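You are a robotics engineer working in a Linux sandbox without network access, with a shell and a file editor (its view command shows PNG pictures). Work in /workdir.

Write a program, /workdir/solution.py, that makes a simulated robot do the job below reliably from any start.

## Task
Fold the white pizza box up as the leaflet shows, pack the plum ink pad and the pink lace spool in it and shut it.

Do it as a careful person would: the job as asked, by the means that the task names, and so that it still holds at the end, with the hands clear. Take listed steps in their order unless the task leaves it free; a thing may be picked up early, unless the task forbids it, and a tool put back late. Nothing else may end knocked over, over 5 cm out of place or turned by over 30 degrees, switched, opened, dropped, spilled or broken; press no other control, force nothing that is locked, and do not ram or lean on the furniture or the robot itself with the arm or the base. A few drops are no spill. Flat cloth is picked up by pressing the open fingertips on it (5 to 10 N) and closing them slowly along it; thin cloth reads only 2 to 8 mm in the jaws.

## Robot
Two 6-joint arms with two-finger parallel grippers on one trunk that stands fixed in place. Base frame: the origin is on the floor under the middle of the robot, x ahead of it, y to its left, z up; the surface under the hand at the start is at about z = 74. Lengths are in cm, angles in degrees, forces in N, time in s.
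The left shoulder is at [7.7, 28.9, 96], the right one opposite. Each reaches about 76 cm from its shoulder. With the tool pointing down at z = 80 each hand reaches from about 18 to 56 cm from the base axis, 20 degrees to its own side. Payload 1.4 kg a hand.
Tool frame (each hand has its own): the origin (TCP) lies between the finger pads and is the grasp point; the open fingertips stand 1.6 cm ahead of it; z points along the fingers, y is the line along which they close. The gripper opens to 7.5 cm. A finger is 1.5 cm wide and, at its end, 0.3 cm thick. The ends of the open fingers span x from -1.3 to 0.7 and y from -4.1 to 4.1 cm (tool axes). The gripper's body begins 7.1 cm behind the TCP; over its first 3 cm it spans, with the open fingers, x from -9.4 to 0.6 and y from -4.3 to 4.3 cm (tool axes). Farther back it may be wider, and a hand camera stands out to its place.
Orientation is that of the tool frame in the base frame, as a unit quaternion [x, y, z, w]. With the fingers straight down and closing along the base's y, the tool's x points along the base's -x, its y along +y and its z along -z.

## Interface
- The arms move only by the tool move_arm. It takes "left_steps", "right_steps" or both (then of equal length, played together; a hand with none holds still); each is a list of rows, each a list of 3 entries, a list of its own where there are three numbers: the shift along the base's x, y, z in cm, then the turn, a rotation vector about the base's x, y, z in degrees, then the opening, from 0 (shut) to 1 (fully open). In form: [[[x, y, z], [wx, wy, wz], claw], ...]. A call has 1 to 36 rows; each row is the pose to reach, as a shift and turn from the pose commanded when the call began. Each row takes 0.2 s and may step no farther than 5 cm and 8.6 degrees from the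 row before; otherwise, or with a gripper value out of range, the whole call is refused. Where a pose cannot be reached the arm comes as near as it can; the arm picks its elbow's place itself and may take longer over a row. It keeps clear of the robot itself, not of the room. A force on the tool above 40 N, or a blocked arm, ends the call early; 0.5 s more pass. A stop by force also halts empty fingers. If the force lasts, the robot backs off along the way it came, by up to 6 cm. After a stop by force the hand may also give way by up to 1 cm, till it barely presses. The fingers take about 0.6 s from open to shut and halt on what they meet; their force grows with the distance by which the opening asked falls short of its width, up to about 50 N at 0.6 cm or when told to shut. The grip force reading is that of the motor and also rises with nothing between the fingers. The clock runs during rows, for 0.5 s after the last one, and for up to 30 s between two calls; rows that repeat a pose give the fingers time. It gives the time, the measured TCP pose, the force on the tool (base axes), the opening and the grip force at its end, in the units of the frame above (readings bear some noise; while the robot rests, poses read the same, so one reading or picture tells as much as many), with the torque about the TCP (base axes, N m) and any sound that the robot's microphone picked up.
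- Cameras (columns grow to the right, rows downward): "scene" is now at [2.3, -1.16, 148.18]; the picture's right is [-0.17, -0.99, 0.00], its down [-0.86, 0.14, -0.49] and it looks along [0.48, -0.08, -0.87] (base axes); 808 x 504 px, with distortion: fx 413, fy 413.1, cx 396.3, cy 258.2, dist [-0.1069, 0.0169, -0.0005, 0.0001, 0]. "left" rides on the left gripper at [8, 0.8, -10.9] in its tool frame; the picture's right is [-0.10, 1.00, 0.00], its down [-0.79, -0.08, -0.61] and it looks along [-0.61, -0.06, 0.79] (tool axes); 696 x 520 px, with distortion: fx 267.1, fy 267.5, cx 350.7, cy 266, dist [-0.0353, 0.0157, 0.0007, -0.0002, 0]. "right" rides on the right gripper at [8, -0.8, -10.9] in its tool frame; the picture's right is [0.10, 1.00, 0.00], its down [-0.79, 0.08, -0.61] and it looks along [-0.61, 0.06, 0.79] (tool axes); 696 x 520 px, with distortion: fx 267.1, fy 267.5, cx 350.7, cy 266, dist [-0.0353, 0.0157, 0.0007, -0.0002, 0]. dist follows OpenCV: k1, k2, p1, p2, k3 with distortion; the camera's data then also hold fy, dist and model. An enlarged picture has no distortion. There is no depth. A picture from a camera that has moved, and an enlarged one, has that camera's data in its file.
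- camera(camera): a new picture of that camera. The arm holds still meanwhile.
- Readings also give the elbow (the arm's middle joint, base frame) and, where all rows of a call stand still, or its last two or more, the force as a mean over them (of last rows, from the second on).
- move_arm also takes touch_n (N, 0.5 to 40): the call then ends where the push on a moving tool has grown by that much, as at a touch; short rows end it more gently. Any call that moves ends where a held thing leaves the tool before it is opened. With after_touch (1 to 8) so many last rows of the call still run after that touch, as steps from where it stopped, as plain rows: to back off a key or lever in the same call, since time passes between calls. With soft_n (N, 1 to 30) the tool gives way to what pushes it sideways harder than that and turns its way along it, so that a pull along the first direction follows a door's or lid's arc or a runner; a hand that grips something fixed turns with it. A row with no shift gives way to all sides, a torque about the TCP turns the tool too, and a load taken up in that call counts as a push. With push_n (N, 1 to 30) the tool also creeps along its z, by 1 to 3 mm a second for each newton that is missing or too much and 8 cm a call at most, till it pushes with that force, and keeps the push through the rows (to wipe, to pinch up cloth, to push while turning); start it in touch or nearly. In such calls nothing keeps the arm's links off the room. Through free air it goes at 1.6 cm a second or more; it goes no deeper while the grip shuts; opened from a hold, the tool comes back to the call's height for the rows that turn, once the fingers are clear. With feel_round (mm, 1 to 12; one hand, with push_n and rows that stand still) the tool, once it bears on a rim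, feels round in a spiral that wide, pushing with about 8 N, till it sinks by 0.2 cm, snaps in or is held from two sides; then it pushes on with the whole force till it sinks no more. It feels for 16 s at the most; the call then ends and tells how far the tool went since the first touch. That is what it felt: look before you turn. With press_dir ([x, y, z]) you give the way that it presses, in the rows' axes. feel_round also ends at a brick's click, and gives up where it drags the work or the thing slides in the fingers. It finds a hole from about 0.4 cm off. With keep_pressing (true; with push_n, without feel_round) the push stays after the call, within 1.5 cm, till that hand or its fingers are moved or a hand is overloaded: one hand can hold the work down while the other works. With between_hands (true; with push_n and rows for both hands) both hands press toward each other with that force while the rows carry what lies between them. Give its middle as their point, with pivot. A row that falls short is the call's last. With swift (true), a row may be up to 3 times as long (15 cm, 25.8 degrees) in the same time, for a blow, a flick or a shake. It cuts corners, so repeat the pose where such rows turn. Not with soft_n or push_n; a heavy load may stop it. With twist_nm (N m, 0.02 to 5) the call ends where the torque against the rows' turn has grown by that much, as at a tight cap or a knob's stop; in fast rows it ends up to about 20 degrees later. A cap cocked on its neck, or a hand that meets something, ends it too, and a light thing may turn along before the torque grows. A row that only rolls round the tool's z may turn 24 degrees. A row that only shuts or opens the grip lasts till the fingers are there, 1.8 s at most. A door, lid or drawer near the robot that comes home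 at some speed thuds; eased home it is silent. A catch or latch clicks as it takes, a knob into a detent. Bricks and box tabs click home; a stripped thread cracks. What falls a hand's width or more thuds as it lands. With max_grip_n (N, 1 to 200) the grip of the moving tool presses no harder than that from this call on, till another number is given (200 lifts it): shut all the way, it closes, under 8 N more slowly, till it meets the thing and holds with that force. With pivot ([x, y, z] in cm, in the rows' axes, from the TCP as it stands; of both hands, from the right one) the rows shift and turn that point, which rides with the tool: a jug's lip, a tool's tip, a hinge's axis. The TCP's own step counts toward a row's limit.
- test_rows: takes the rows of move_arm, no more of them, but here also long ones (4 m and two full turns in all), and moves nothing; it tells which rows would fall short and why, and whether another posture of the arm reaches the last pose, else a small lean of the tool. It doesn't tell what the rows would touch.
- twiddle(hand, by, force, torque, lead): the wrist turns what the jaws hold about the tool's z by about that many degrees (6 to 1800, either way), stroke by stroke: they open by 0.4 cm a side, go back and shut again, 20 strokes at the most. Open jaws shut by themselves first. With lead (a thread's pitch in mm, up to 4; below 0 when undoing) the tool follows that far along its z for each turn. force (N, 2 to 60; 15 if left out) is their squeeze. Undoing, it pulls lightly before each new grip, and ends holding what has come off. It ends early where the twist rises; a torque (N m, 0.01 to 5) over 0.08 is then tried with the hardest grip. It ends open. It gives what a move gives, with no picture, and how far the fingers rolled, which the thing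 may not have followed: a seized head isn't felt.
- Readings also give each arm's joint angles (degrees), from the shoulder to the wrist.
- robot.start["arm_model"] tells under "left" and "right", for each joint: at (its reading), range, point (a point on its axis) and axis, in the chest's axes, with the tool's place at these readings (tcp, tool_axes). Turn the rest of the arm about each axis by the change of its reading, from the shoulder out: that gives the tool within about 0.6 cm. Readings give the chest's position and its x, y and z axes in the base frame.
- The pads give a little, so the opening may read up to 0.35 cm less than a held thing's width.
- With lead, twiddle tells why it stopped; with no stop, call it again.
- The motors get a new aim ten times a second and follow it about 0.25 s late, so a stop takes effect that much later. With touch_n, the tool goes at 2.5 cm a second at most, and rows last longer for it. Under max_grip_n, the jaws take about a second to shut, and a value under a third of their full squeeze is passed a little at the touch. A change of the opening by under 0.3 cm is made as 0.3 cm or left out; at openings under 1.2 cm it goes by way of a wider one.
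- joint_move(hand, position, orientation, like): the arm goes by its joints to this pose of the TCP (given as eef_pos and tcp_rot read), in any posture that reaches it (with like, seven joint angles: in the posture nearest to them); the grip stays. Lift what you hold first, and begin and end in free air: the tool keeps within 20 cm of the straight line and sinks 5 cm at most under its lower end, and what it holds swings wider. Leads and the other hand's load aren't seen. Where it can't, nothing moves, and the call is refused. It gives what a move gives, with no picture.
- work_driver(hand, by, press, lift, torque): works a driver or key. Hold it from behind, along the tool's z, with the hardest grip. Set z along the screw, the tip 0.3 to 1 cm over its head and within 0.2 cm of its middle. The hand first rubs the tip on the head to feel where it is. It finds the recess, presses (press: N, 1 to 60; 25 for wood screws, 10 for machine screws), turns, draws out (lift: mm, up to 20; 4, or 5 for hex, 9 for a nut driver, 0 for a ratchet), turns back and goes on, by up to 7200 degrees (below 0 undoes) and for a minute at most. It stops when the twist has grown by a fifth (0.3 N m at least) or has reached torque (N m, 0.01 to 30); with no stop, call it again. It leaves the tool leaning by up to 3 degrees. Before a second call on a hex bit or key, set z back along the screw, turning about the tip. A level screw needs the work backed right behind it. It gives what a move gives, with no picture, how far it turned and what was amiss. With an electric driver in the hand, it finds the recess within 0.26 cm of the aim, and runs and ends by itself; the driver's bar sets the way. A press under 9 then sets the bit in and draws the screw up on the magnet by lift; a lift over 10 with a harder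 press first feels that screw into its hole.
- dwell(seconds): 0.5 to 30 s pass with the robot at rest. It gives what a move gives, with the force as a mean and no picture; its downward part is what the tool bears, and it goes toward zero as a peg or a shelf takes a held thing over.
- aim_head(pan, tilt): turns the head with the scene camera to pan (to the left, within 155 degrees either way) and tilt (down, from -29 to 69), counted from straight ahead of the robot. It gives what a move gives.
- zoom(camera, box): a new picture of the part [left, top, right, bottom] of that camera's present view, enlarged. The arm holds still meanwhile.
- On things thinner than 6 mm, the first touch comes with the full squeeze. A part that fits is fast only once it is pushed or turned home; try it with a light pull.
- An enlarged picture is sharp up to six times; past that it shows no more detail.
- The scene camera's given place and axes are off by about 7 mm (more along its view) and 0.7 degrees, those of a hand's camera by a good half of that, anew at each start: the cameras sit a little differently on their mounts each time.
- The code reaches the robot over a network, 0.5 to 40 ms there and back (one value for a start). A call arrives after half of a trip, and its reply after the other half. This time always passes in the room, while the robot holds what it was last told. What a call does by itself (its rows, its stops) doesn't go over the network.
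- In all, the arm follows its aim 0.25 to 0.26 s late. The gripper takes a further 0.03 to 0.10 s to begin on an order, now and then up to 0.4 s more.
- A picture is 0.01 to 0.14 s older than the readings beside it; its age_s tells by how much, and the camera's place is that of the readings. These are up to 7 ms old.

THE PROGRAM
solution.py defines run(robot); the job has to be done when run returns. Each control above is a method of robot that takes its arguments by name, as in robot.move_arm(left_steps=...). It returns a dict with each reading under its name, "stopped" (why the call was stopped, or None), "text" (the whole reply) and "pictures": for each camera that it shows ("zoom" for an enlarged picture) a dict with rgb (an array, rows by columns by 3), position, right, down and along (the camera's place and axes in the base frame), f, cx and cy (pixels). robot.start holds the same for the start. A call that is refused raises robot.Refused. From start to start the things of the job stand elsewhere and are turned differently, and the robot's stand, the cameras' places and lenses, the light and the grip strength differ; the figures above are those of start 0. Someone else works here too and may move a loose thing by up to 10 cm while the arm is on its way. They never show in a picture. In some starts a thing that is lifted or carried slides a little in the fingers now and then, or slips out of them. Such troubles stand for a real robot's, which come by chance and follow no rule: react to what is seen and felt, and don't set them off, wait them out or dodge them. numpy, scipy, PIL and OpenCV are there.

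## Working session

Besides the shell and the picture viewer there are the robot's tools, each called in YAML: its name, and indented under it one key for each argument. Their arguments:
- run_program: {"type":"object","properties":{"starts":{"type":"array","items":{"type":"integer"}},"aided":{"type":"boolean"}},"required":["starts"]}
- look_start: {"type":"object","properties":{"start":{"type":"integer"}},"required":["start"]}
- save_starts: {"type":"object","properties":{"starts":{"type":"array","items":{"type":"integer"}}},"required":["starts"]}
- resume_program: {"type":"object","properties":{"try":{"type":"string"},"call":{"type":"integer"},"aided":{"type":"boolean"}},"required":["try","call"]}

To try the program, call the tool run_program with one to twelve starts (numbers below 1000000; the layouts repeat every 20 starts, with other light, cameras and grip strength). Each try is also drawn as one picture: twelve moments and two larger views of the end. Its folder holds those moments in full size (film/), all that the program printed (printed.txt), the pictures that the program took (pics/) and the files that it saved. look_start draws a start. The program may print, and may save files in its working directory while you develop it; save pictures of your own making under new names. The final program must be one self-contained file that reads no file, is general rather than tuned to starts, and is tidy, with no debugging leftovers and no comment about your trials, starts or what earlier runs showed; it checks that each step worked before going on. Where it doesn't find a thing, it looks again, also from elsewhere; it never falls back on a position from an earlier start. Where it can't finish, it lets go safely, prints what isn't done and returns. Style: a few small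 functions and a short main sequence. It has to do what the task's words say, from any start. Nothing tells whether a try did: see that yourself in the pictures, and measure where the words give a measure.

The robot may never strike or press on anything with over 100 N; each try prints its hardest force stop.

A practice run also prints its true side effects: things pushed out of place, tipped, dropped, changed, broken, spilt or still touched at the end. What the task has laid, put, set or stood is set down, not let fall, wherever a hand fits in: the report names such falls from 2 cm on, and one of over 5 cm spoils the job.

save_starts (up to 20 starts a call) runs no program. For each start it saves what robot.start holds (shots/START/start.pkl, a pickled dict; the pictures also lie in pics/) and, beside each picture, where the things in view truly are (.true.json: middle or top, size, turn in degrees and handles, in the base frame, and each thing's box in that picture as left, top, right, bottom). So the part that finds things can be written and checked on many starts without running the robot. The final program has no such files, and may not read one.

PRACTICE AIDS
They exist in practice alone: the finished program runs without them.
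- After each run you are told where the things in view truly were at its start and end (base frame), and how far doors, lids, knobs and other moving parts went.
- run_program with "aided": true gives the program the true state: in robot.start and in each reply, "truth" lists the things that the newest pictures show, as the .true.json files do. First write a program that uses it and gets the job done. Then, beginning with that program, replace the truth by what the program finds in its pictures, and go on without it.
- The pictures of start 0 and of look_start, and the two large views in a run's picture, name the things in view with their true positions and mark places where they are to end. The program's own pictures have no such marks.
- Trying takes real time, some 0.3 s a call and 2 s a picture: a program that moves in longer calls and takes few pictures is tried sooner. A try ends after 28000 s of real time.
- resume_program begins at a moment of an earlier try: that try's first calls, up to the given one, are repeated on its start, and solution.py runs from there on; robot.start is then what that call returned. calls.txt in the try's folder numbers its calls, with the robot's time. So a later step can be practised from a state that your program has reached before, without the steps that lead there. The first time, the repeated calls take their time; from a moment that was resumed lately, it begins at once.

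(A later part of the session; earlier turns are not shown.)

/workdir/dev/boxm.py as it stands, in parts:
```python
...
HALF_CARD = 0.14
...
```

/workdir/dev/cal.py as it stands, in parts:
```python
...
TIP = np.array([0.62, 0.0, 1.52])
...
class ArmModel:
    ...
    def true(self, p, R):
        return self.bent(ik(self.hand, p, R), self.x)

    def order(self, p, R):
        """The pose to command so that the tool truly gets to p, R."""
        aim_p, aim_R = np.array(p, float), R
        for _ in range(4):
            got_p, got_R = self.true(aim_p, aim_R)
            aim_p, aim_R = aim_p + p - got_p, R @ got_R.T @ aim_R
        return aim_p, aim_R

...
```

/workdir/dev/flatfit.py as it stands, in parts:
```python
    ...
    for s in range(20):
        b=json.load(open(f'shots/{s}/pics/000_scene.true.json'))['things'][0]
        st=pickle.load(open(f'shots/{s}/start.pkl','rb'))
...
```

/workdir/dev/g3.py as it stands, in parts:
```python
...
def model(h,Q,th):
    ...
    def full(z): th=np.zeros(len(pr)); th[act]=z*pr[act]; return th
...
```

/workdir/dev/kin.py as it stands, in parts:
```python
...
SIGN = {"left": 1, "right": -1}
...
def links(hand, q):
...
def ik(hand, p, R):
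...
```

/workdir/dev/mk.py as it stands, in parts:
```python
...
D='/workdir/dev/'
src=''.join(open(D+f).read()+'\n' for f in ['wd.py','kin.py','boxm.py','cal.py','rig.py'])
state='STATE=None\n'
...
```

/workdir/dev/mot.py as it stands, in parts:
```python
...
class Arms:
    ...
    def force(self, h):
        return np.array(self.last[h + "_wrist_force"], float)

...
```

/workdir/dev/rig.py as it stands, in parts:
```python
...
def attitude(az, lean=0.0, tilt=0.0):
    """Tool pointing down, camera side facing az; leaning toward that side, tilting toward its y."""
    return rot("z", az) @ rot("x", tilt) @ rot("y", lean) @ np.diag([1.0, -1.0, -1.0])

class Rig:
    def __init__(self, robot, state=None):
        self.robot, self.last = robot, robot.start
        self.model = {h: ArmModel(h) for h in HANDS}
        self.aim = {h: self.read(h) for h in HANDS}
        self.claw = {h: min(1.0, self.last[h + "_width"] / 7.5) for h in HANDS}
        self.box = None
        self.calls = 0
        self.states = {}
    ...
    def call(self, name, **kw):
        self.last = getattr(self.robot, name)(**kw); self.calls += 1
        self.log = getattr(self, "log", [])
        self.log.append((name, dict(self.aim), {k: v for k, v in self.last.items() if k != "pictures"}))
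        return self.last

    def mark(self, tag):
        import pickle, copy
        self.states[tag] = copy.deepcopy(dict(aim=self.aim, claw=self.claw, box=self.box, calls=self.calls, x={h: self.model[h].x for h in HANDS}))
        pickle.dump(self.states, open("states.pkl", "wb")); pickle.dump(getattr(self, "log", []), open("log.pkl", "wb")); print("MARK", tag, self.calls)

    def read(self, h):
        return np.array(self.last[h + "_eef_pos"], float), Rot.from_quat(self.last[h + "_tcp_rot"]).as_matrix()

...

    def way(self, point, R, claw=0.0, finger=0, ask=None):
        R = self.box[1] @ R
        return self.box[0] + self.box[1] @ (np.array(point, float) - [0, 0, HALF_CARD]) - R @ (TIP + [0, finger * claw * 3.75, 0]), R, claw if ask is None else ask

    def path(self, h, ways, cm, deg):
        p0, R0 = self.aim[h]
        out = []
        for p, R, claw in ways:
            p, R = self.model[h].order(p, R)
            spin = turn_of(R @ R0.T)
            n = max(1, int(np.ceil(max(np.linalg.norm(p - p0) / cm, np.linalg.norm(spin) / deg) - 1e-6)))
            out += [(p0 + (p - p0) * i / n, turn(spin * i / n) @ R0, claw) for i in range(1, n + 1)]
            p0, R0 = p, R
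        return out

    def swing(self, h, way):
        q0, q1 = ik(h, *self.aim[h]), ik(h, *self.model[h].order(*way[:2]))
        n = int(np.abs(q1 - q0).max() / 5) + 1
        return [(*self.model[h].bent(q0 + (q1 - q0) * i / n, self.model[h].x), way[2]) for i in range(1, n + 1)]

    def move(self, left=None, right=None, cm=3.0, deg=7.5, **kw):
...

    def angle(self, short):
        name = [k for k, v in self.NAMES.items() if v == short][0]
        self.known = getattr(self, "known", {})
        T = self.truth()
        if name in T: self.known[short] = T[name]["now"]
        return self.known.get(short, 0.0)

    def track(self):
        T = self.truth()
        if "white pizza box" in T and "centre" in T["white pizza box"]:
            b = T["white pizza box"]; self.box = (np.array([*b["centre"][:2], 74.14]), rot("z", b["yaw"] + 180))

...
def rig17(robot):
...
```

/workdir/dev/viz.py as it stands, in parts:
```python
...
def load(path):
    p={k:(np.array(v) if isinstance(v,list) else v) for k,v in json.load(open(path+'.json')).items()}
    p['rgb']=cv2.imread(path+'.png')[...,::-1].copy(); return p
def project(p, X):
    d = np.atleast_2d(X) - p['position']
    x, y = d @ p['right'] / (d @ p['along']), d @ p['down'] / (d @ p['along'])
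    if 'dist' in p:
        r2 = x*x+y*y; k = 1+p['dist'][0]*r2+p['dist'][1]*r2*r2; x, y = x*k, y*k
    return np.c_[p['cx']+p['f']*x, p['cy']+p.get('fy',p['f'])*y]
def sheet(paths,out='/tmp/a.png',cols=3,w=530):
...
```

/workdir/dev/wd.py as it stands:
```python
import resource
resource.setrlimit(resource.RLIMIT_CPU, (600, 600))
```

resume_program:
  try: "006_start17"
  call: 4
  aided: true

```text
start 17: the program ran to its end; ended at 33 s after 18 calls; force stops 0; side effects: kit box is still touched; picture: runs/018_start17/film.png
truly, at the start (base frame, cm): white pizza box middle [36.2, 5.1, 74.1], turned 178.0 degrees; plum ink pad middle [47.3, 34.3, 74.8], turned -69.0 degrees; white pizza box inside top [36.2, 4.9, 74.3], turned 178.0 degrees; pink lace spool middle [47.8, -30.7, 74.9], turned -83.0 degrees; white pizza box wall top middle [36.7, 18.2, 74.1], turned to -0.0 degrees (shut 90.0, open 0.0); white pizza box front wall middle [36.6, 15.4, 74.1], turned to -0.0 degrees (shut 90.0, open 0.0); white pizza box inner wall middle [36.8, 20.9, 74.1], turned to 0.0 degrees (shut 90.0, open 0.0); white pizza box lid middle [35.5, -15.0, 74.1], turned to 0.0 degrees (shut 90.0, open 0.0); white pizza box back wall middle [35.8, -5.2, 74.1], turned to -0.0 degrees (shut 90.0, open 0.0); white pizza box right lid wing middle [25.4, -14.9, 74.1], turned to 0.0 degrees (shut 90.0, open 0.0); white pizza box right back ear middle [24.8, -4.8, 74.1], turned to 0.0 degrees (shut 90.0, open 0.0); white pizza box right front ear middle [25.5, 16.0, 74.1], turned to -0.0 degrees (shut 90.0, open 0.0); white pizza box left front ear middle [47.6, 15.2, 74.1], turned to -0.0 degrees (shut 90.0, open 0.0); white pizza box lid flap middle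 [35.1, -24.3, 74.1], turned to 0.0 degrees (shut 90.0, open 0.0); white pizza box left lid wing middle [45.5, -15.7, 74.1], turned to 0.0 degrees (shut 90.0, open 0.0); white pizza box left back ear middle [46.9, -5.6, 74.1], turned to 0.0 degrees (shut 90.0, open 0.0)
truly, at the end (base frame, cm): white pizza box middle [36.5, 5.3, 74.1], turned 178.0 degrees; plum ink pad middle [47.3, 34.3, 74.8], turned -69.0 degrees; white pizza box inside top [36.5, 5.1, 74.3], turned 178.0 degrees; pink lace spool middle [47.8, -30.7, 74.9], turned -83.0 degrees; white pizza box back wall middle [36.1, -5.0, 74.1], turned to 0.0 degrees (shut 90.0, open 0.0); white pizza box right side middle [25.5, 5.7, 74.2], turned to 0.0 degrees (shut 90.0, open 0.0); white pizza box inner wall middle [37.1, 21.0, 74.2], turned to -0.0 degrees (shut 90.0, open 0.0); white pizza box right back ear middle [25.1, -4.5, 74.2], turned to 0.1 degrees (shut 90.0, open 0.0); white pizza box wall top middle [37.0, 18.4, 74.2], turned to -0.0 degrees (shut 90.0, open 0.0); white pizza box front wall middle [36.9, 15.6, 74.2], turned to 0.0 degrees (shut 90.0, open 0.0); white pizza box left front ear middle [48.0, 15.4, 74.2], turned to 0.0 degrees (shut 90.0, open 0.0); white pizza box left side middle [47.6, 4.9, 74.2], turned to 0.0 degrees (shut 90.0, open 0.0); white pizza box left back ear middle [47.2, -5.4, 74.2], turned to 0.1 degrees (shut 90.0, open 0.0); white pizza box lid middle [35.8, -14.8, 74.1], turned to -0.0 degrees (shut 90.0, open 0.0); white pizza box right front ear middle [25.9, 16.2, 74.2], turned to -0.0 degrees (shut 90.0, open 0.0); white pizza box right lid wing middle [25.7, -14.7, 74.1], turned to 0.0 degrees (shut 90.0, open 0.0)
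truly, parts that move: white pizza box wall top turns from 90 (shut) to 0 (open) degrees: -0 at the start, -0 to -0 on the way, -0 at the end; white pizza box front wall turns from 90 (shut) to 0 (open) degrees: -0 at the start, -0 to -0 on the way, 0 at the end; white pizza box inner wall turns from 90 (shut) to 0 (open) degrees: 0 at the start, 0 to 0 on the way, -0 at the end; white pizza box lid turns from 90 (shut) to 0 (open) degrees: 0 at the start, 0 to 0 on the way, -0 at the end; white pizza box back wall turns from 90 (shut) to 0 (open) degrees: -0 at the start, -0 to -0 on the way, 0 at the end; white pizza box right lid wing turns from 90 (shut) to 0 (open) degrees: 0 at the start, 0 to 0 on the way, 0 at the end; white pizza box right back ear turns from 90 (shut) to 0 (open) degrees: 0 at the start, 0 to 0.1 on the way, 0.1 at the end; white pizza box right front ear turns from 90 (shut) to 0 (open) degrees: -0 at the start, -0 to -0 on the way, -0 at the end
hold#6 L[14.25 3.13 0.02] e[0.3 0.1 0.3] F[4 0 5] w4.5 g0 R[-4.27 -3.9 0.16] e[-0.2 0.1 0.9] F[-3 -7 25] w0.0 g44 box[0. 0. -0.] -2 t0 
MARK held 6
in#7 L[13.82 3.06 0.15] e[2.1 0.1 0.8] F[8 3 8] w4.5 g0 box[0. 0. -0.] -2 t0 
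arc 6#9 L[13.1 2.98 0.31] e[1.4 0. 0.2] F[2 0 0] w4.5 g1 box[0. 0. -0.] -2 t0 
arc 12#10 L[12. 3.04 0.44] e[0.5 0. -0.2] F[5 -1 -2] w4.5 g0 box[0. 0. -0.] -2 t0 
arc 18#12 L[11.5 3.11 0.88] e[0.1 0.1 -0.2] F[4 -2 -1] w4.5 g0 box[0. 0. -0.] -2 t0 
arc 25#13 L[11.31 3.15 1.41] e[0.1 0.1 -0.2] F[4 -1 -2] w4.5 g0 box[-0. 0.1 -0. ] -2 t0 
arc 35#15 L[10.82 3.15 2.13] e[0.1 0.1 -0.2] F[1 1 -2] w4.5 g0 box[-0. 0.1 -0. ] -2 t0 
arc 50#16 L[9.97 3.16 3.14] e[0.1 0.1 -0.2] F[5 -1 -2] w4.5 g0 box[-0. 0.1 -0. ] -2 t0 
STOPPED None ['left hand out of reach, approached as far as the arm can: row 5 (row 5: the arm would meet the other arm; short by 0.6 cm and 0.0 degrees)']
arc 65#17 L[9.26 3.15 3.56] e[0. 0. 0.] F[4 -3 -1] w4.5 g0 box[-0. 0.1 -0. ] -2 t0 
back#18 L[12.41 2.58 5.54] e[0.1 -0.4 0.4] F[-7 1 0] w4.5 g0 R[-4.25 -3.82 0.13] e[-0.2 0.2 0.9] F[-3 -8 23] w0.0 g44 box[-0. 0.1 -0. ] -2 t0 
MARK lifted 18
MARK end 22
```

```bash
cd /workdir; cat > /tmp/k.py <<'E'
import sys,pickle; sys.path.insert(0,'/workdir/dev')
from kin import *
np.set_printoptions(precision=2,suppress=True,linewidth=200)
log=pickle.load(open('runs/018_start17/log.pkl','rb'))
def jac(h,q):
    p,R=links(h,q)[4:]; J=np.zeros((6,6))
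    for i in range(6):
        d=np.zeros(6); d[i]=.01; p2,R2=links(h,q+d)[4:]
        J[:3,i]=(p2-p)/100/np.radians(.01); J[3:,i]=Rot.from_matrix(R2@R.T).as_rotvec()/np.radians(.01)
    return J
for h in ('left','right'):
    D=[];T=[]
    for name,aim,r in log:
        if name!='move_arm' or 'out of reach' in r['text']: continue
        q=ik(h,np.array(r[h+'_eef_pos']),Rot.from_quat(r[h+'_tcp_rot']).as_matrix()); qa=ik(h,*aim[h])
        tau=jac(h,q).T@np.r_[r[h+'_wrist_force'],r[h+'_moment']]
        D.append(q-qa);T.append(tau)
        if h=='left': print(q-qa,tau)
    D=np.array(D);T=np.array(T)
    for i in range(6):
        A=np.c_[np.radians(D[:,i]),np.ones(len(D))]; c=np.linalg.lstsq(A,T[:,i],rcond=None)[0]
        print(h,i,c,'rms',np.std(A@c-T[:,i]).round(2))
print(log[2][2]['text'][:1500])
E
python3 /tmp/k.py
```

```text
[ 0.15  0.01 -0.37  0.16  0.46 -0.1 ] [-0.56 -0.87 -0.08  0.31  0.13  0.06]
[-0.17 -0.2  -0.44  0.35  0.38 -0.47] [-1.11 -3.12 -2.73 -1.12  0.25 -0.24]
[-0.39 -0.69 -0.35 -3.09  2.02 -1.39] [-2.97 -4.54 -4.11 -1.52  0.71 -0.31]
[-0.14 -0.14  0.02 -2.79  1.49 -1.08] [-0.59 -0.72 -1.05 -0.64  0.3  -0.18]
[-0.07  0.23  0.05 -1.16  0.55 -0.35] [-0.91 -0.24 -1.56 -1.23  0.47 -0.32]
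[-0.    0.32 -0.11 -0.21  0.45 -0.14] [-0.26 -0.47 -1.49 -1.08  0.18 -0.21]
[-0.06  0.35 -0.12 -0.2   0.45 -0.2 ] [-0.51  0.19 -1.05 -0.98  0.34 -0.22]
[-0.02  0.22  0.16 -0.4   0.49 -0.07] [-0.52  0.75  0.22 -0.16  0.32 -0.11]
[-0.04  0.13  0.1  -0.21  0.45 -0.09] [-0.54  0.28 -1.08 -1.04  0.33 -0.25]
[ 0.43 -0.21 -0.45 -0.13  0.11  0.71] [ 1.06  0.73  2.01  1.56 -0.34  0.35]
[ 0.16 -0.98 -0.03  0.51 -0.53  0.45] [-0.53 -3.81 -2.3  -0.1  -0.05  0.03]
[ 0.44 -0.57 -0.36 -2.01 -4.88 -0.98] [ 1.17 -2.63 -3.06 -1.22 -0.9  -0.22]
[-0.06 -0.91 -0.36 -5.87 -1.19 -1.71] [-1.4  -4.45 -4.37 -1.58  0.22 -0.26]
[-0.47 -1.31 -0.28 -2.03  4.35 -0.7 ] [-3.05 -4.63 -2.66 -0.16  1.25  0.03]
left 0 [247.06  -0.69] rms 0.41
left 1 [195.7   -0.76] rms 0.95
left 2 [109.07  -1.32] rms 1.61
left 3 [12.72 -0.37] rms 0.73
left 4 [12.8   0.16] rms 0.19
left 5 [10.03 -0.06] rms 0.14
right 0 [296.93  -0.69] rms 0.4
right 1 [357.65   0.5 ] rms 0.56
right 2 [98.37 -1.88] rms 0.65
right 3 [12.78 -0.01] rms 0.21
right 4 [15.38 -0.08] rms 0.1
right 5 [10.42  0.01] rms 0.05
t: 16.7
left_eef_pos: [47.46, 6.57, 77.2]
left_tcp_rot: [0.699, 0.664, -0.153, 0.217]
left_wrist_force: [8.0, 2.9, 8.3]
left_moment: [0.1, 0.35, -0.11]
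left_width: 4.47
left_grip_force: 0.0
left_joint angles: [25.2, 45.2, 0.0, 91.9, 24.7, 64.8, -63.6]
left_elbow: [24.79, 21.19, 114.6]
right_eef_pos: [31.69, 1.32, 75.88]
right_tcp_rot: [-0.66, 0.7, 0.201, 0.181]
right_wrist_force: [-2.6, -7.7, 25.1]
right_moment: [-0.18, -0.03, 0.02]
right_width: 0.0
right_grip_force: 43.7
right_joint angles: [45.2, 34.9, 0.0, 115.9, 6.2, 67.9, -36.8]
right_elbow: [18.1, -17.81, 117.6]
left joints allow a turn about the tool's z of: [50.0, -190.0]
chest position: [-0.02, 0.01, 95.99]
chest axes: [[1.0, 0.0, 0.0004], [0.0, 1.0, 0.0001], [-0.0004, -0.0001, 1.0]]
head pan, tilt: [5.0, 63.0]
```

```bash
cd /workdir
ls shots/0 shots/0/pics; python3 - <<'E'
import json,glob
for s in range(20):
    names={}
    for f in glob.glob(f'/workdir/shots/{s}/pics/*.true.json'):
        t=json.load(open(f))
        for x in (t['things'] if isinstance(t,dict) else t): names[x['name']]=x
    if s==0:
        print([n for n in names if 'pizza' not in n]); print(names['white pizza box']); print({k:v for k,v in t.items() if k!='things'} if isinstance(t,dict) else '')
    b=names.get('white pizza box')
    print(s, b and (b['centre'][:2], (b['yaw']+360)%360-180), {n[:12]:(x.get('centre') or x.get('top'))[:2]+[x.get('yaw')] for n,x in names.items() if 'pizza' not in n})
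E
```

```text
shots/0:
pics
start.pkl

shots/0/pics:
000_left.json
000_left.png
000_left.true.json
000_right.json
000_right.png
000_right.true.json
000_scene.json
000_scene.png
000_scene.true.json
['plum ink pad', 'pink lace spool']
{'name': 'white pizza box', 'centre': [41.7, 3.4, 74.1], 'size': [17.3, 15.8, 0.3], 'yaw': -176.0, 'tilt': 0, 'foot_top_z': [74.0, 74.3], 'box': [216, 155, 357, 276]}
{'time_s': 0.0}
0 ([41.7, 3.4], 4.0) {'plum ink pad': [51.4, 29.0, -57.0], 'pink lace sp': [51.1, -40.3, -86.0]}
1 ([31.8, -0.9], 22.0) {'plum ink pad': [32.3, 28.0, -97.0], 'pink lace sp': [35.2, -39.3, -55.0]}
2 ([30.9, -10.5], -25.0) {'plum ink pad': [36.0, 17.7, -82.0], 'pink lace sp': [31.5, -50.4, -100.0]}
3 ([33.2, -2.0], 7.0) {'plum ink pad': [32.8, 25.6, -114.0], 'pink lace sp': [30.4, -40.6, -97.0]}
4 ([42.4, -6.3], 0.0) {'plum ink pad': [50.5, 22.3, -97.0], 'pink lace sp': [53.0, -41.4, -101.0], 'pink t-shirt': [66.5, 45.7, None]}
5 ([45.8, 4.9], 16.0) {'plum ink pad': [49.7, 37.6, -108.0], 'pink lace sp': [46.2, -35.1, -99.0]}
6 ([51.2, 12.3], 11.0) {'plum ink pad': [57.1, 42.5, -116.0], 'pink lace sp': [50.6, -30.6, -113.0]}
7 ([38.0, 9.7], 11.0) {'plum ink pad': [40.6, 36.3, -80.0], 'pink lace sp': [37.5, -29.3, -93.0]}
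8 ([46.8, 3.1], -20.0) {'plum ink pad': [40.2, 26.7, -59.0], 'pink lace sp': [42.3, -35.1, -94.0]}
9 ([36.6, -6.5], -4.0) {'plum ink pad': [40.8, 20.9, -128.0], 'pink lace sp': [47.3, -43.4, -82.0]}
10 ([28.1, 0.2], 3.0) {'plum ink pad': [35.9, 26.4, -66.0], 'pink lace sp': [32.1, -37.6, -82.0]}
11 ([42.2, 14.0], -10.0) {'plum ink pad': [40.7, 40.9, -79.0], 'pink lace sp': [40.3, -29.6, -73.0]}
12 ([43.2, 2.0], 8.0) {'plum ink pad': [53.0, 27.7, -77.0], 'pink lace sp': [51.9, -35.7, -102.0]}
13 ([42.5, -7.5], 17.0) {'plum ink pad': [46.6, 20.8, -114.0], 'pink lace sp': [49.4, -49.7, -99.0]}
14 ([27.3, 3.4], 18.0) {'plum ink pad': [31.9, 35.3, -51.0], 'pink lace sp': [35.6, -35.7, -87.0]}
15 ([26.8, 3.4], 19.0) {'plum ink pad': [32.6, 37.9, -57.0], 'pink lace sp': [37.7, -35.1, -106.0]}
16 ([27.5, 3.5], -11.0) {'plum ink pad': [36.3, 30.7, -66.0], 'pink lace sp': [35.5, -39.2, -123.0], 'kit box leaf': [59.3, -10.2, -96.0], 'pink t-shirt': [51.5, 50.7, None]}
17 ([36.2, 5.1], -2.0) {'plum ink pad': [47.3, 34.3, -69.0], 'pink lace sp': [47.8, -30.7, -83.0]}
18 ([35.9, 5.8], -23.0) {'plum ink pad': [40.7, 32.2, -90.0], 'pink lace sp': [37.0, -38.0, -86.0]}
19 ([35.8, -14.7], -16.0) {'plum ink pad': [44.8, 18.7, -110.0], 'pink lace sp': [45.4, -48.9, -109.0]}
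```

```bash
cd /workdir; cat > /tmp/top.py <<'E'
import sys,json,glob; sys.path.insert(0,'/workdir/dev')
from viz import *
from boxm import *
ims=[]
for s in range(20):
    p=load(f'shots/{s}/pics/000_scene')
    k=2.4
    xs,ys=np.meshgrid(np.arange(90,0,-1/k),np.arange(65,-65,-1/k),indexing='ij')
    px=project(p,np.c_[xs.ravel(),ys.ravel(),np.full(xs.size,74.)]).reshape(*xs.shape,2).astype(np.float32)
    im=cv2.remap(p['rgb'],px[...,0],px[...,1],cv2.INTER_LINEAR)
    for x in (20,40,60): cv2.line(im,(0,int((90-x)*k)),(12,int((90-x)*k)),(255,0,0),1); cv2.line(im,(150,int((90-x)*k)),(162,int((90-x)*k)),(255,0,0),1)
    cv2.putText(im,str(s),(3,15),0,.6,(255,0,0),2)
    ims.append(im)
sheet(ims,cols=5,w=312)
E
python3 /tmp/top.py
```

```text
Traceback (most recent call last):
  File "/tmp/top.py", line 3, in <module>
    from boxm import *
  File "/workdir/dev/boxm.py", line 25, in <module>
    PANELS = blank()
  File "/workdir/dev/boxm.py", line 6, in blank
    U, V = np.array([1.0, 0, 0]), np.array([0, 1.0, 0])
           ^^
NameError: name 'np' is not defined
```

View /tmp/a.png

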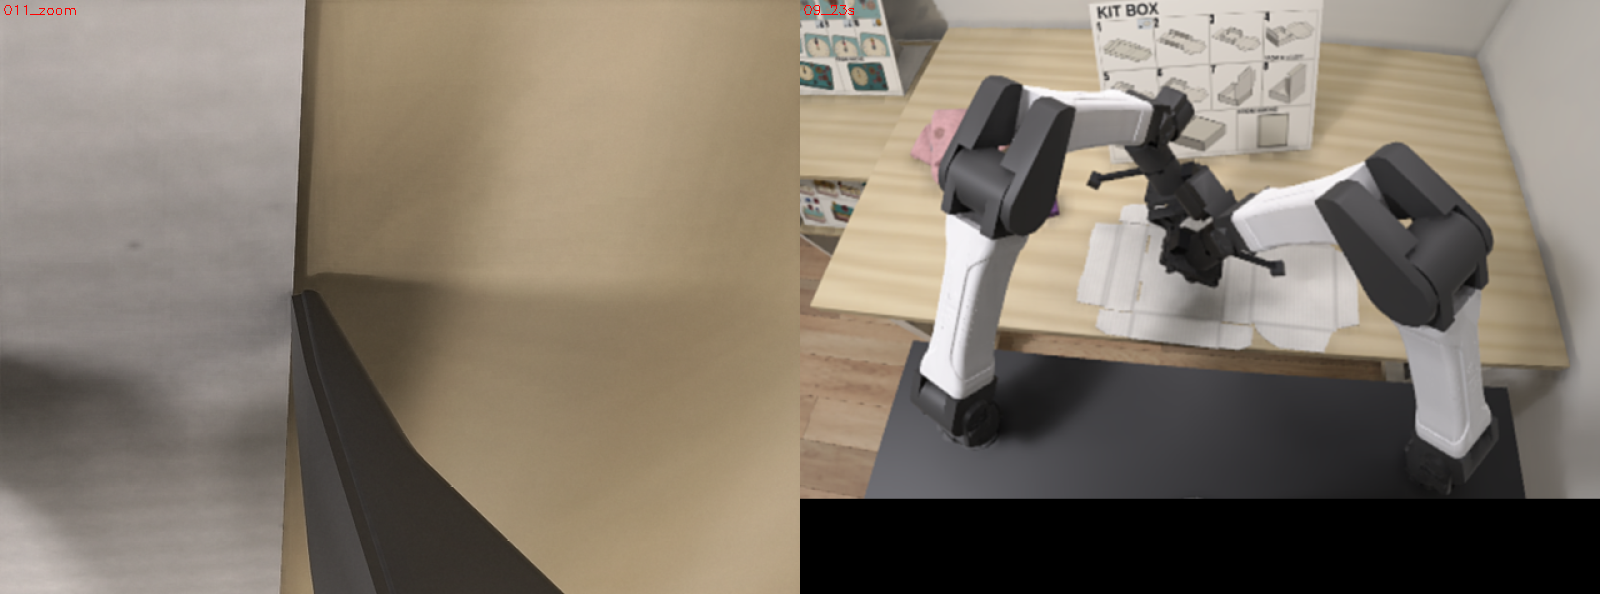

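```bash
cd /workdir; sed -i '/^from boxm/d' /tmp/top.py; python3 /tmp/top.py && cp /tmp/a.png /tmp/b.png
```

```text
(no output)
```

View /tmp/b.png

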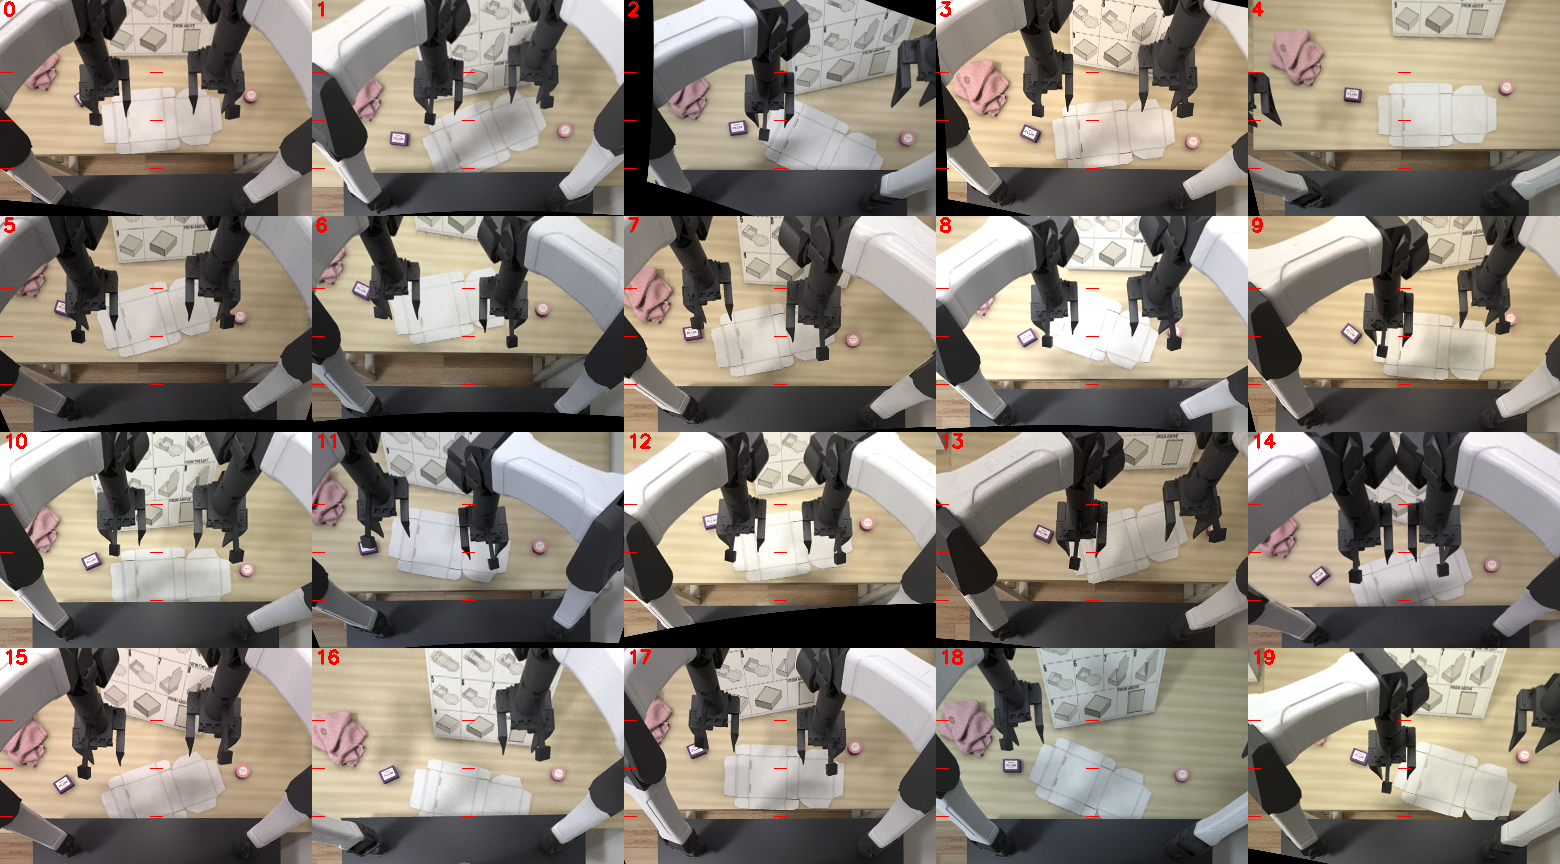

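```bash
cd /workdir
python3 - <<'E'
s=open('/workdir/dev/rig.py').read()
s=s.replace('''class Rig:''','''STIFF = np.array([200, 200, 150, 9.5, 10, 9.5])

def jacobian(hand, q, point):
    def place(q):
        p, R = links(hand, q)[4:]
        return p + R @ point
    return np.column_stack([place(q + 0.01 * e) - place(q) for e in np.eye(6)]) / np.radians(0.01) / 100

class Rig:''')
s=s.replace('''finger=0, ask=None):
        R = self.box[1] @ R
        return self.box[0] + self.box[1] @ (np.array(point, float) - [0, 0, HALF_CARD]) - R @ (TIP + [0, finger * claw * 3.75, 0]), R, claw if ask is None else ask
''','''finger=0, ask=None, force=(0, 0, 0)):
        R = self.box[1] @ R
        tip = TIP + [0, finger * claw * 3.75, 0]
        return self.box[0] + self.box[1] @ (np.array(point, float) - [0, 0, HALF_CARD]) - R @ tip, R, claw if ask is None else ask, tip, self.box[1] @ np.array(force, float)
''')
s=s.replace('''        for p, R, claw in ways:
            p, R = self.model[h].order(p, R)
''','''        for p, R, claw, *push in ways:
            p, R = self.model[h].order(p, R)
            if push and push[1].any():
                q = ik(h, p, R)
                p, R = links(h, q + np.degrees(jacobian(h, q, push[0]).T @ push[1] / STIFF))[4:]
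''')
s=s.replace('''    def angle(self''','''    def lag(self, h):
        return self.box[1].T @ (self.read(h)[0] - self.aim[h][0])

    def angle(self''')
open('/workdir/dev/rig.py','w').write(s)
E
cat > dev/steps.py <<'E'
cs = lambda a: (np.cos(np.radians(a)), np.sin(np.radians(a)))

def hold(g, h, u, v, lean=25, N=20):
    R = attitude(90 * SIGN[h], lean)
    g.move(**{h: g.swing(h, g.way((u, v, 9), R)) + [g.way((u, v, 1.0), R)]})
    g.move(**{h: [g.way((u, v, 0.0), R), g.way((u, v, 0.2), R, force=(0, 0, -N))]}, cm=.4)

def unhold(g, h, u, v, lean=25):
    R = attitude(90 * SIGN[h], lean)
    g.move(**{h: [g.way((u, v, 0.1), R), g.way((u, v, 1.0), R)]}, cm=.4)
    g.move(**{h: [g.way((u, v, 9), R)]})

def park(g, h):
    g.move(**{h: g.swing(h, g.way((0, 30 * SIGN[h], 16), attitude(90 * SIGN[h], 25)))})

class Fold:
    """A fingertip's way round a crease: r is the distance outward from the crease, w the height."""
    def __init__(self, g, h, crease, out, length, az, lean, name):
        self.g, self.h, self.crease, self.out, self.length, self.az, self.lean, self.name = g, h, np.array([*crease, 0.0]), np.array([*out, 0.0]), length, az, lean, name
        self.finger = int(np.sign(attitude(az)[:, 1] @ self.out))
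    def way(self, r, w, opening=6.0, tilt=4, N=0, down=0):
        R = attitude(self.az, self.lean, self.finger * tilt)
        return self.g.way(self.crease + r * self.out + [0, 0, w], R, opening / 7.5, self.finger, force=-N * self.out - [0, 0, down])
    def go(self, ways, **kw):
        return self.g.move(**{self.h: ways}, **kw)
    def tip(self):
        t = self.g.tip(self.h, self.finger)
        return (t - self.crease) @ self.out, t[2]
    def show(self, tag):
        self.g.show(tag, [self.h], self.finger)
    def lift(self, N=4, upto=70, verbose=True, tilt=4, opening=6.0):
        L = self.length
        W = lambda r, w, **k: self.way(r, w, **{"opening": opening, "tilt": tilt, **k})
        self.go(self.g.swing(self.h, W(L + 1.8, 9)) + [W(L + 1.8, 0.8)])
        self.go([W(L + 1.8, -0.45)], cm=.35)
        floor = self.tip()[1] + 0.3 * (self.g.lag(self.h)[2] - 0.15)
        if verbose: self.show(f"floor {floor:.2f}")
        self.go([W(L + 2.0, floor + 0.6)])
        bias = 0.0
        for r, w in ((1.3, 0.25), (0.8, 0.1), (0.35, 0.05)):
            self.go([W(L + r, floor + w + bias)], cm=.3)
            if verbose: self.show(f"hover {floor + w:.2f} bias {bias:.2f}")
            bias += floor + w - self.tip()[1]
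        self.go([W(L - 0.3, floor + 0.03 + bias), W(L, floor + bias, N=N, down=1)], cm=.3); self.show("in")
        def arc(a):
            k = np.clip((60 - a) / 30, 0, 1)
            return W(L * cs(a)[0] + .14 * cs(a)[1], floor + L * cs(a)[1] - 0.8 * np.clip((a - 40) / 40, 0, 1), N=0.7 + (N - 0.7) * k, opening=np.interp(a, (20, 70), (opening, 2.5)))
        for part in ((5, 10), (20, 30), (40, 50, 60, 70)) if verbose else ((5, 10, 20, 30, 40, 50, 60, 70),):
            if part[0] > upto: break
            self.go([arc(a) for a in part if a <= upto], cm=.35); self.show(f"arc {part[-1]}")
    def over(self, a0, a1, seconds, r=None):
        r = r or self.length - 0.8
        def arc(a):
            c, s = cs(a)
            return self.way((self.length if a < 90 else r) * c + .14 * s, .14 + r * s - .14 * c, 2.5, 0, N=0.7)
        self.go([arc(a) for a in np.linspace(a0, a1, 8)], cm=.8); self.show(f"over {a1}")
        if seconds: self.g.call("dwell", seconds=seconds)
        self.go([arc(a) for a in np.linspace(a1, a0 - 10, 8)], cm=1.2); self.show(f"rest after {seconds} s")
    def leave(self):
        self.go([self.way(self.length * .6 + 1, 4, 5), self.way(self.length * .6 + 1, 9, 5)])
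E
sed -i "s/'cal.py','rig.py'\]/'cal.py','rig.py','steps.py']/" dev/mk.py
cat > dev/e11.py <<'E'
def run(robot):
    g = rig17(robot)
    hold(g, "right", 0, -6.5); g.show("held", ["right"])
    f = Fold(g, "left", (8.65, 5), (1, 0), 4.8, 90, 25, "far")
    f.lift(); f.over(70, 135, 0); f.over(65, 135, 5); f.over(70, 135, 10); f.leave(); g.track(); g.mark("far")
    f = Fold(g, "left", (-8.65, 5), (-1, 0), 4.8, 90, 25, "near")
    f.lift(); f.over(70, 145, 10); f.leave(); g.mark("near")
E
timeout 120 python3 dev/mk.py e11.py 006_start17 ready
```

```text
resume call 4
dry ok, rows 230 worst margins {'left': (13.0, [-13.0, 13.0, 104.0, 63.0, 65.0, -105.0]), 'right': (31.3, [8.0, 9.0, 111.0, 57.0, 65.0, -78.0])}
```

resume_program:
  try: "006_start17"
  call: 4
  aided: true

```text
start 17: the program ran to its end; ended at 97 s after 35 calls; force stops 0; side effects: kit box is still touched; picture: runs/019_start17/film.png
truly, at the start (base frame, cm): white pizza box middle [36.2, 5.1, 74.1], turned 178.0 degrees; plum ink pad middle [47.3, 34.3, 74.8], turned -69.0 degrees; white pizza box inside top [36.2, 4.9, 74.3], turned 178.0 degrees; pink lace spool middle [47.8, -30.7, 74.9], turned -83.0 degrees; white pizza box wall top middle [36.7, 18.2, 74.1], turned to -0.0 degrees (shut 90.0, open 0.0); white pizza box front wall middle [36.6, 15.4, 74.1], turned to -0.0 degrees (shut 90.0, open 0.0); white pizza box inner wall middle [36.8, 20.9, 74.1], turned to 0.0 degrees (shut 90.0, open 0.0); white pizza box lid middle [35.5, -15.0, 74.1], turned to 0.0 degrees (shut 90.0, open 0.0); white pizza box back wall middle [35.8, -5.2, 74.1], turned to -0.0 degrees (shut 90.0, open 0.0); white pizza box right lid wing middle [25.4, -14.9, 74.1], turned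 to 0.0 degrees (shut 90.0, open 0.0); white pizza box right back ear middle [24.8, -4.8, 74.1], turned to 0.0 degrees (shut 90.0, open 0.0); white pizza box right front ear middle [25.5, 16.0, 74.1], turned to -0.0 degrees (shut 90.0, open 0.0); white pizza box left front ear middle [47.6, 15.2, 74.1], turned to -0.0 degrees (shut 90.0, open 0.0); white pizza box lid flap middle [35.1, -24.3, 74.1], turned to 0.0 degrees (shut 90.0, open 0.0); white pizza box left lid wing middle [45.5, -15.7, 74.1], turned to 0.0 degrees (shut 90.0, open 0.0); white pizza box left back ear middle [46.9, -5.6, 74.1], turned to 0.0 degrees (shut 90.0, open 0.0)
truly, at the end (base frame, cm): white pizza box middle [36.2, 5.2, 74.1], turned 178.0 degrees; plum ink pad middle [47.3, 34.3, 74.8], turned -69.0 degrees; white pizza box inside top [36.2, 5.0, 74.3], turned 178.0 degrees; pink lace spool middle [47.8, -30.7, 74.9], turned -83.0 degrees; white pizza box back wall middle [35.8, -5.2, 74.1], turned to 0.0 degrees (shut 90.0, open 0.0); white pizza box right side middle [25.1, 5.5, 74.2], turned to 0.0 degrees (shut 90.0, open 0.0); white pizza box right back ear middle [24.8, -4.7, 74.2], turned to 0.0 degrees (shut 90.0, open 0.0); white pizza box left back ear middle [46.9, -5.5, 74.2], turned to 0.0 degrees (shut 90.0, open 0.0); white pizza box right front ear middle [25.5, 16.0, 74.2], turned to 0.0 degrees (shut 90.0, open 0.0); white pizza box left side middle [47.2, 4.8, 74.2], turned to 0.0 degrees (shut 90.0, open 0.0); white pizza box lid middle [35.5, -15.0, 74.2], turned to -0.0 degrees (shut 90.0, open 0.0); white pizza box front wall middle [36.5, 15.5, 74.2], turned to -0.0 degrees (shut 90.0, open 0.0); white pizza box wall top middle [36.6, 18.2, 74.2], turned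 to -0.0 degrees (shut 90.0, open 0.0); white pizza box right lid wing middle [25.5, -14.9, 74.2], turned to -0.0 degrees (shut 90.0, open 0.0); white pizza box left lid wing middle [45.5, -15.6, 74.2], turned to -0.0 degrees (shut 90.0, open 0.0); white pizza box inner wall middle [36.7, 20.9, 74.2], turned to 0.0 degrees (shut 90.0, open 0.0)
truly, parts that move: white pizza box wall top turns from 90 (shut) to 0 (open) degrees: -0 at the start, -0 to -0 on the way, -0 at the end; white pizza box front wall turns from 90 (shut) to 0 (open) degrees: -0 at the start, -0 to -0 on the way, -0 at the end; white pizza box inner wall turns from 90 (shut) to 0 (open) degrees: 0 at the start, 0 to 0 on the way, 0 at the end; white pizza box lid turns from 90 (shut) to 0 (open) degrees: 0 at the start, 0 to 0 on the way, -0 at the end; white pizza box back wall turns from 90 (shut) to 0 (open) degrees: -0 at the start, -0 to -0 on the way, 0 at the end; white pizza box right lid wing turns from 90 (shut) to 0 (open) degrees: 0 at the start, 0 to 0 on the way, -0 at the end; white pizza box right back ear turns from 90 (shut) to 0 (open) degrees: 0 at the start, 0 to 0 on the way, 0 at the end; white pizza box right front ear turns from 90 (shut) to 0 (open) degrees: -0 at the start, -0 to -0 on the way, 0 at the end
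.1 -0.1] F[5 0 0] w6.0 g1 box[0. 0. -0.] -2 t0 
hover 0.08 bias 0.09#11 L[14.6 5.05 0.12] e[0.3 0.1 -0.1] F[5 -1 -1] w6.0 g1 box[0. 0. -0.] -2 t0 
hover 0.03 bias 0.06#12 L[14.3 5.03 0.13] e[0.5 0.1 0. ] F[6 -1 0] w6.0 g1 box[0. 0. -0.] -2 t0 
in#13 L[13.2 5.1 -0.07] e[3. -0.4 0.6] F[4 -1 4] w6.0 g2 box[0. 0. -0.] -2 t0 
arc 10#14 L[13.19 5.07 0.3 ] e[2.8 -0.3 -0. ] F[3 1 -3] w6.1 g2 box[0. 0. -0.] -2 t0 far=3
arc 30#15 L[9.73 5.6 1.75] e[0. 0.1 -0.2] F[0 1 -2] w5.3 g0 box[0. 0. -0.] -2 t0 
arc 70#16 L[9.72 5.07 3.72] e[-0.1 -0. -0.1] F[6 -2 -2] w2.5 g0 box[0. 0. -0.] -2 t0 
over 135#17 L[5.2 4.96 2.93] e[-0.2 -0.1 -0. ] F[4 -2 -1] w2.5 g0 box[0. 0. -0.] -2 t0 
rest after 0 s#18 L[10.61 4.95 3.42] e[-0. -0.1 0. ] F[-6 1 1] w2.5 g0 box[0. 0. -0.] -2 t0 
over 135#19 L[5.36 5.12 2.98] e[-0. 0. 0.] F[4 -1 -1] w2.5 g0 box[0. 0. -0.] -2 t0 
rest after 5 s#21 L[10.98 5.11 3.37] e[0. 0. 0.2] F[-5 0 1] w2.5 g0 box[0. 0. -0.] -2 t0 
over 135#22 L[5.25 5.04 2.93] e[-0.1 -0.1 -0. ] F[4 -1 -2] w2.5 g0 box[0. 0. -0.] -2 t0 
rest after 10 s#24 L[10.66 5.05 3.58] e[0. -0. 0.2] F[-5 2 1] w2.5 g0 box[0. 0. -0.] -2 t0 
MARK far 25
STOPPED stopped in row 15 (left hand): the arm was blocked (arm near the robot's body); the commanded pose is now the measured one []
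STOPPED None ["left hand out of reach, approached as far as the arm can: row 5 (row 5: the arm would meet the robot's body; short by 0.4 cm and 0.0 degrees)"]
floor 3.08#27 L[-15.18 5. 3.13] e[0. 0. 0.] F[0 1 1] w6.0 g0 box[0. 0. -0.] -2 t0 
STOPPED None ["left hand out of reach, approached as far as the arm can: row 1 (row 1: the arm would meet the robot's body; short by 0.6 cm and 0.0 degrees)"]
hover 3.33 bias 0.00#29 L[-14.78 4.9 3.22] e[-0.1 -0.1 -0.1] F[-3 1 0] w6.0 g0 box[0. 0. -0.] -2 t0 
hover 3.18 bias 0.11#30 L[-14.23 4.96 3.23] e[-0. -0. -0.] F[-3 1 0] w6.0 g0 box[0. 0. -0.] -2 t0 
hover 3.13 bias 0.06#31 L[-13.8 4.89 3.23] e[-0. -0.1 0. ] F[0 1 -1] w6.0 g0 box[0. 0. -0.] -2 t0 
in#32 L[-11.16 4.51 3.31] e[-0.1 0.1 -0.1] F[2 -1 0] w6.0 g0 box[0. 0. -0.] -2 t0 
arc 10#33 L[-10.84 4.13 4.21] e[-0. -0.1 -0.1] F[1 1 -2] w6.0 g0 box[0. 0. -0.] -2 t0 
arc 30#34 L[-10.34 4.31 5.89] e[-0. 0.1 -0.1] F[-1 -1 -2] w5.3 g0 box[0. 0. -0.] -2 t0 
arc 70#35 L[-9.93 4.9 7.08] e[0. 0. 0.] F[-4 1 1] w2.5 g0 box[0. 0. -0.] -2 t0 
over 145#36 L[-4.96 4.92 2.63] e[-0. 0.1 0. ] F[-4 0 1] w2.5 g0 box[0. 0. -0.] -2 t0 
rest after 10 s#38 L[-10.81 4.93 3.64] e[-0.1 0.1 0. ] F[4 -2 -2] w2.5 g0 box[-0. 0.1 -0. ] -2 t0 
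MARK near 39
```

```bash
cd /workdir; head -5 runs/019_start17/printed.txt; cat > dev/e12.py <<'E'
def run(robot):
    g = rig17(robot); g.track()
    R2 = attitude(90, 20, 0)
    P = lambda u, w: g.way((u, 9.3, w), R2, 1, 1)
    g.move(left=[g.way((10.7, 12.5, 9), attitude(180, 15, 5), .6, 1), P(15, 9), P(15, 2.6), P(14, 2.6)]); g.show("ready", ["left"], 1)
    for k, u in enumerate((13, 12, 11, 10, 9, 8, 7, 6)):
        g.move(left=[P(u, 2.6 + .35 * k)] * 3, cm=.5); g.show(f"push {u}", ["left"], 1)
    g.call("zoom", camera="left", box=[200, 120, 520, 360])
    for u in (8, 10, 12, 15):
        g.move(left=[P(u, 4.3)] * 3, cm=.5); g.show(f"ease {u}", ["left"], 1)
    g.mark("x")
E
timeout 120 python3 dev/mk.py e12.py 016_start17 ear; sed -n 24,28p runs/016_start17/calls.txt
```

```text
held#6 R[-0.67 -7.2 -0.55] e[1.8 2.8 1.6] F[-1 -1 27] w0.0 g44 box[0. 0. -0.] -2 t0 
floor -0.02#8 L[15.31 5.01 -0.08] e[0.1 0. 0.4] F[-5 2 7] w6.0 g0 box[0. 0. -0.] -2 t0 
hover 0.23 bias 0.00#10 L[14.81 5.06 0.14] e[0.1 0.1 -0.1] F[5 0 0] w6.0 g1 box[0. 0. -0.] -2 t0 
hover 0.08 bias 0.09#11 L[14.6 5.05 0.12] e[0.3 0.1 -0.1] F[5 -1 -1] w6.0 g1 box[0. 0. -0.] -2 t0 
hover 0.03 bias 0.06#12 L[14.3 5.03 0.13] e[0.5 0.1 0. ] F[6 -1 0] w6.0 g1 box[0. 0. -0.] -2 t0 
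resume call 26
dry ok, rows 88 worst margins {'left': (44.5, [18.0, 34.0, 89.0, 43.0, 69.0, -71.0]), 'right': (99,)}
24 62.6 s move_arm
25 71.1 s dwell
26 72.2 s move_arm
27 76.3 s move_arm
28 77.8 s move_arm
```

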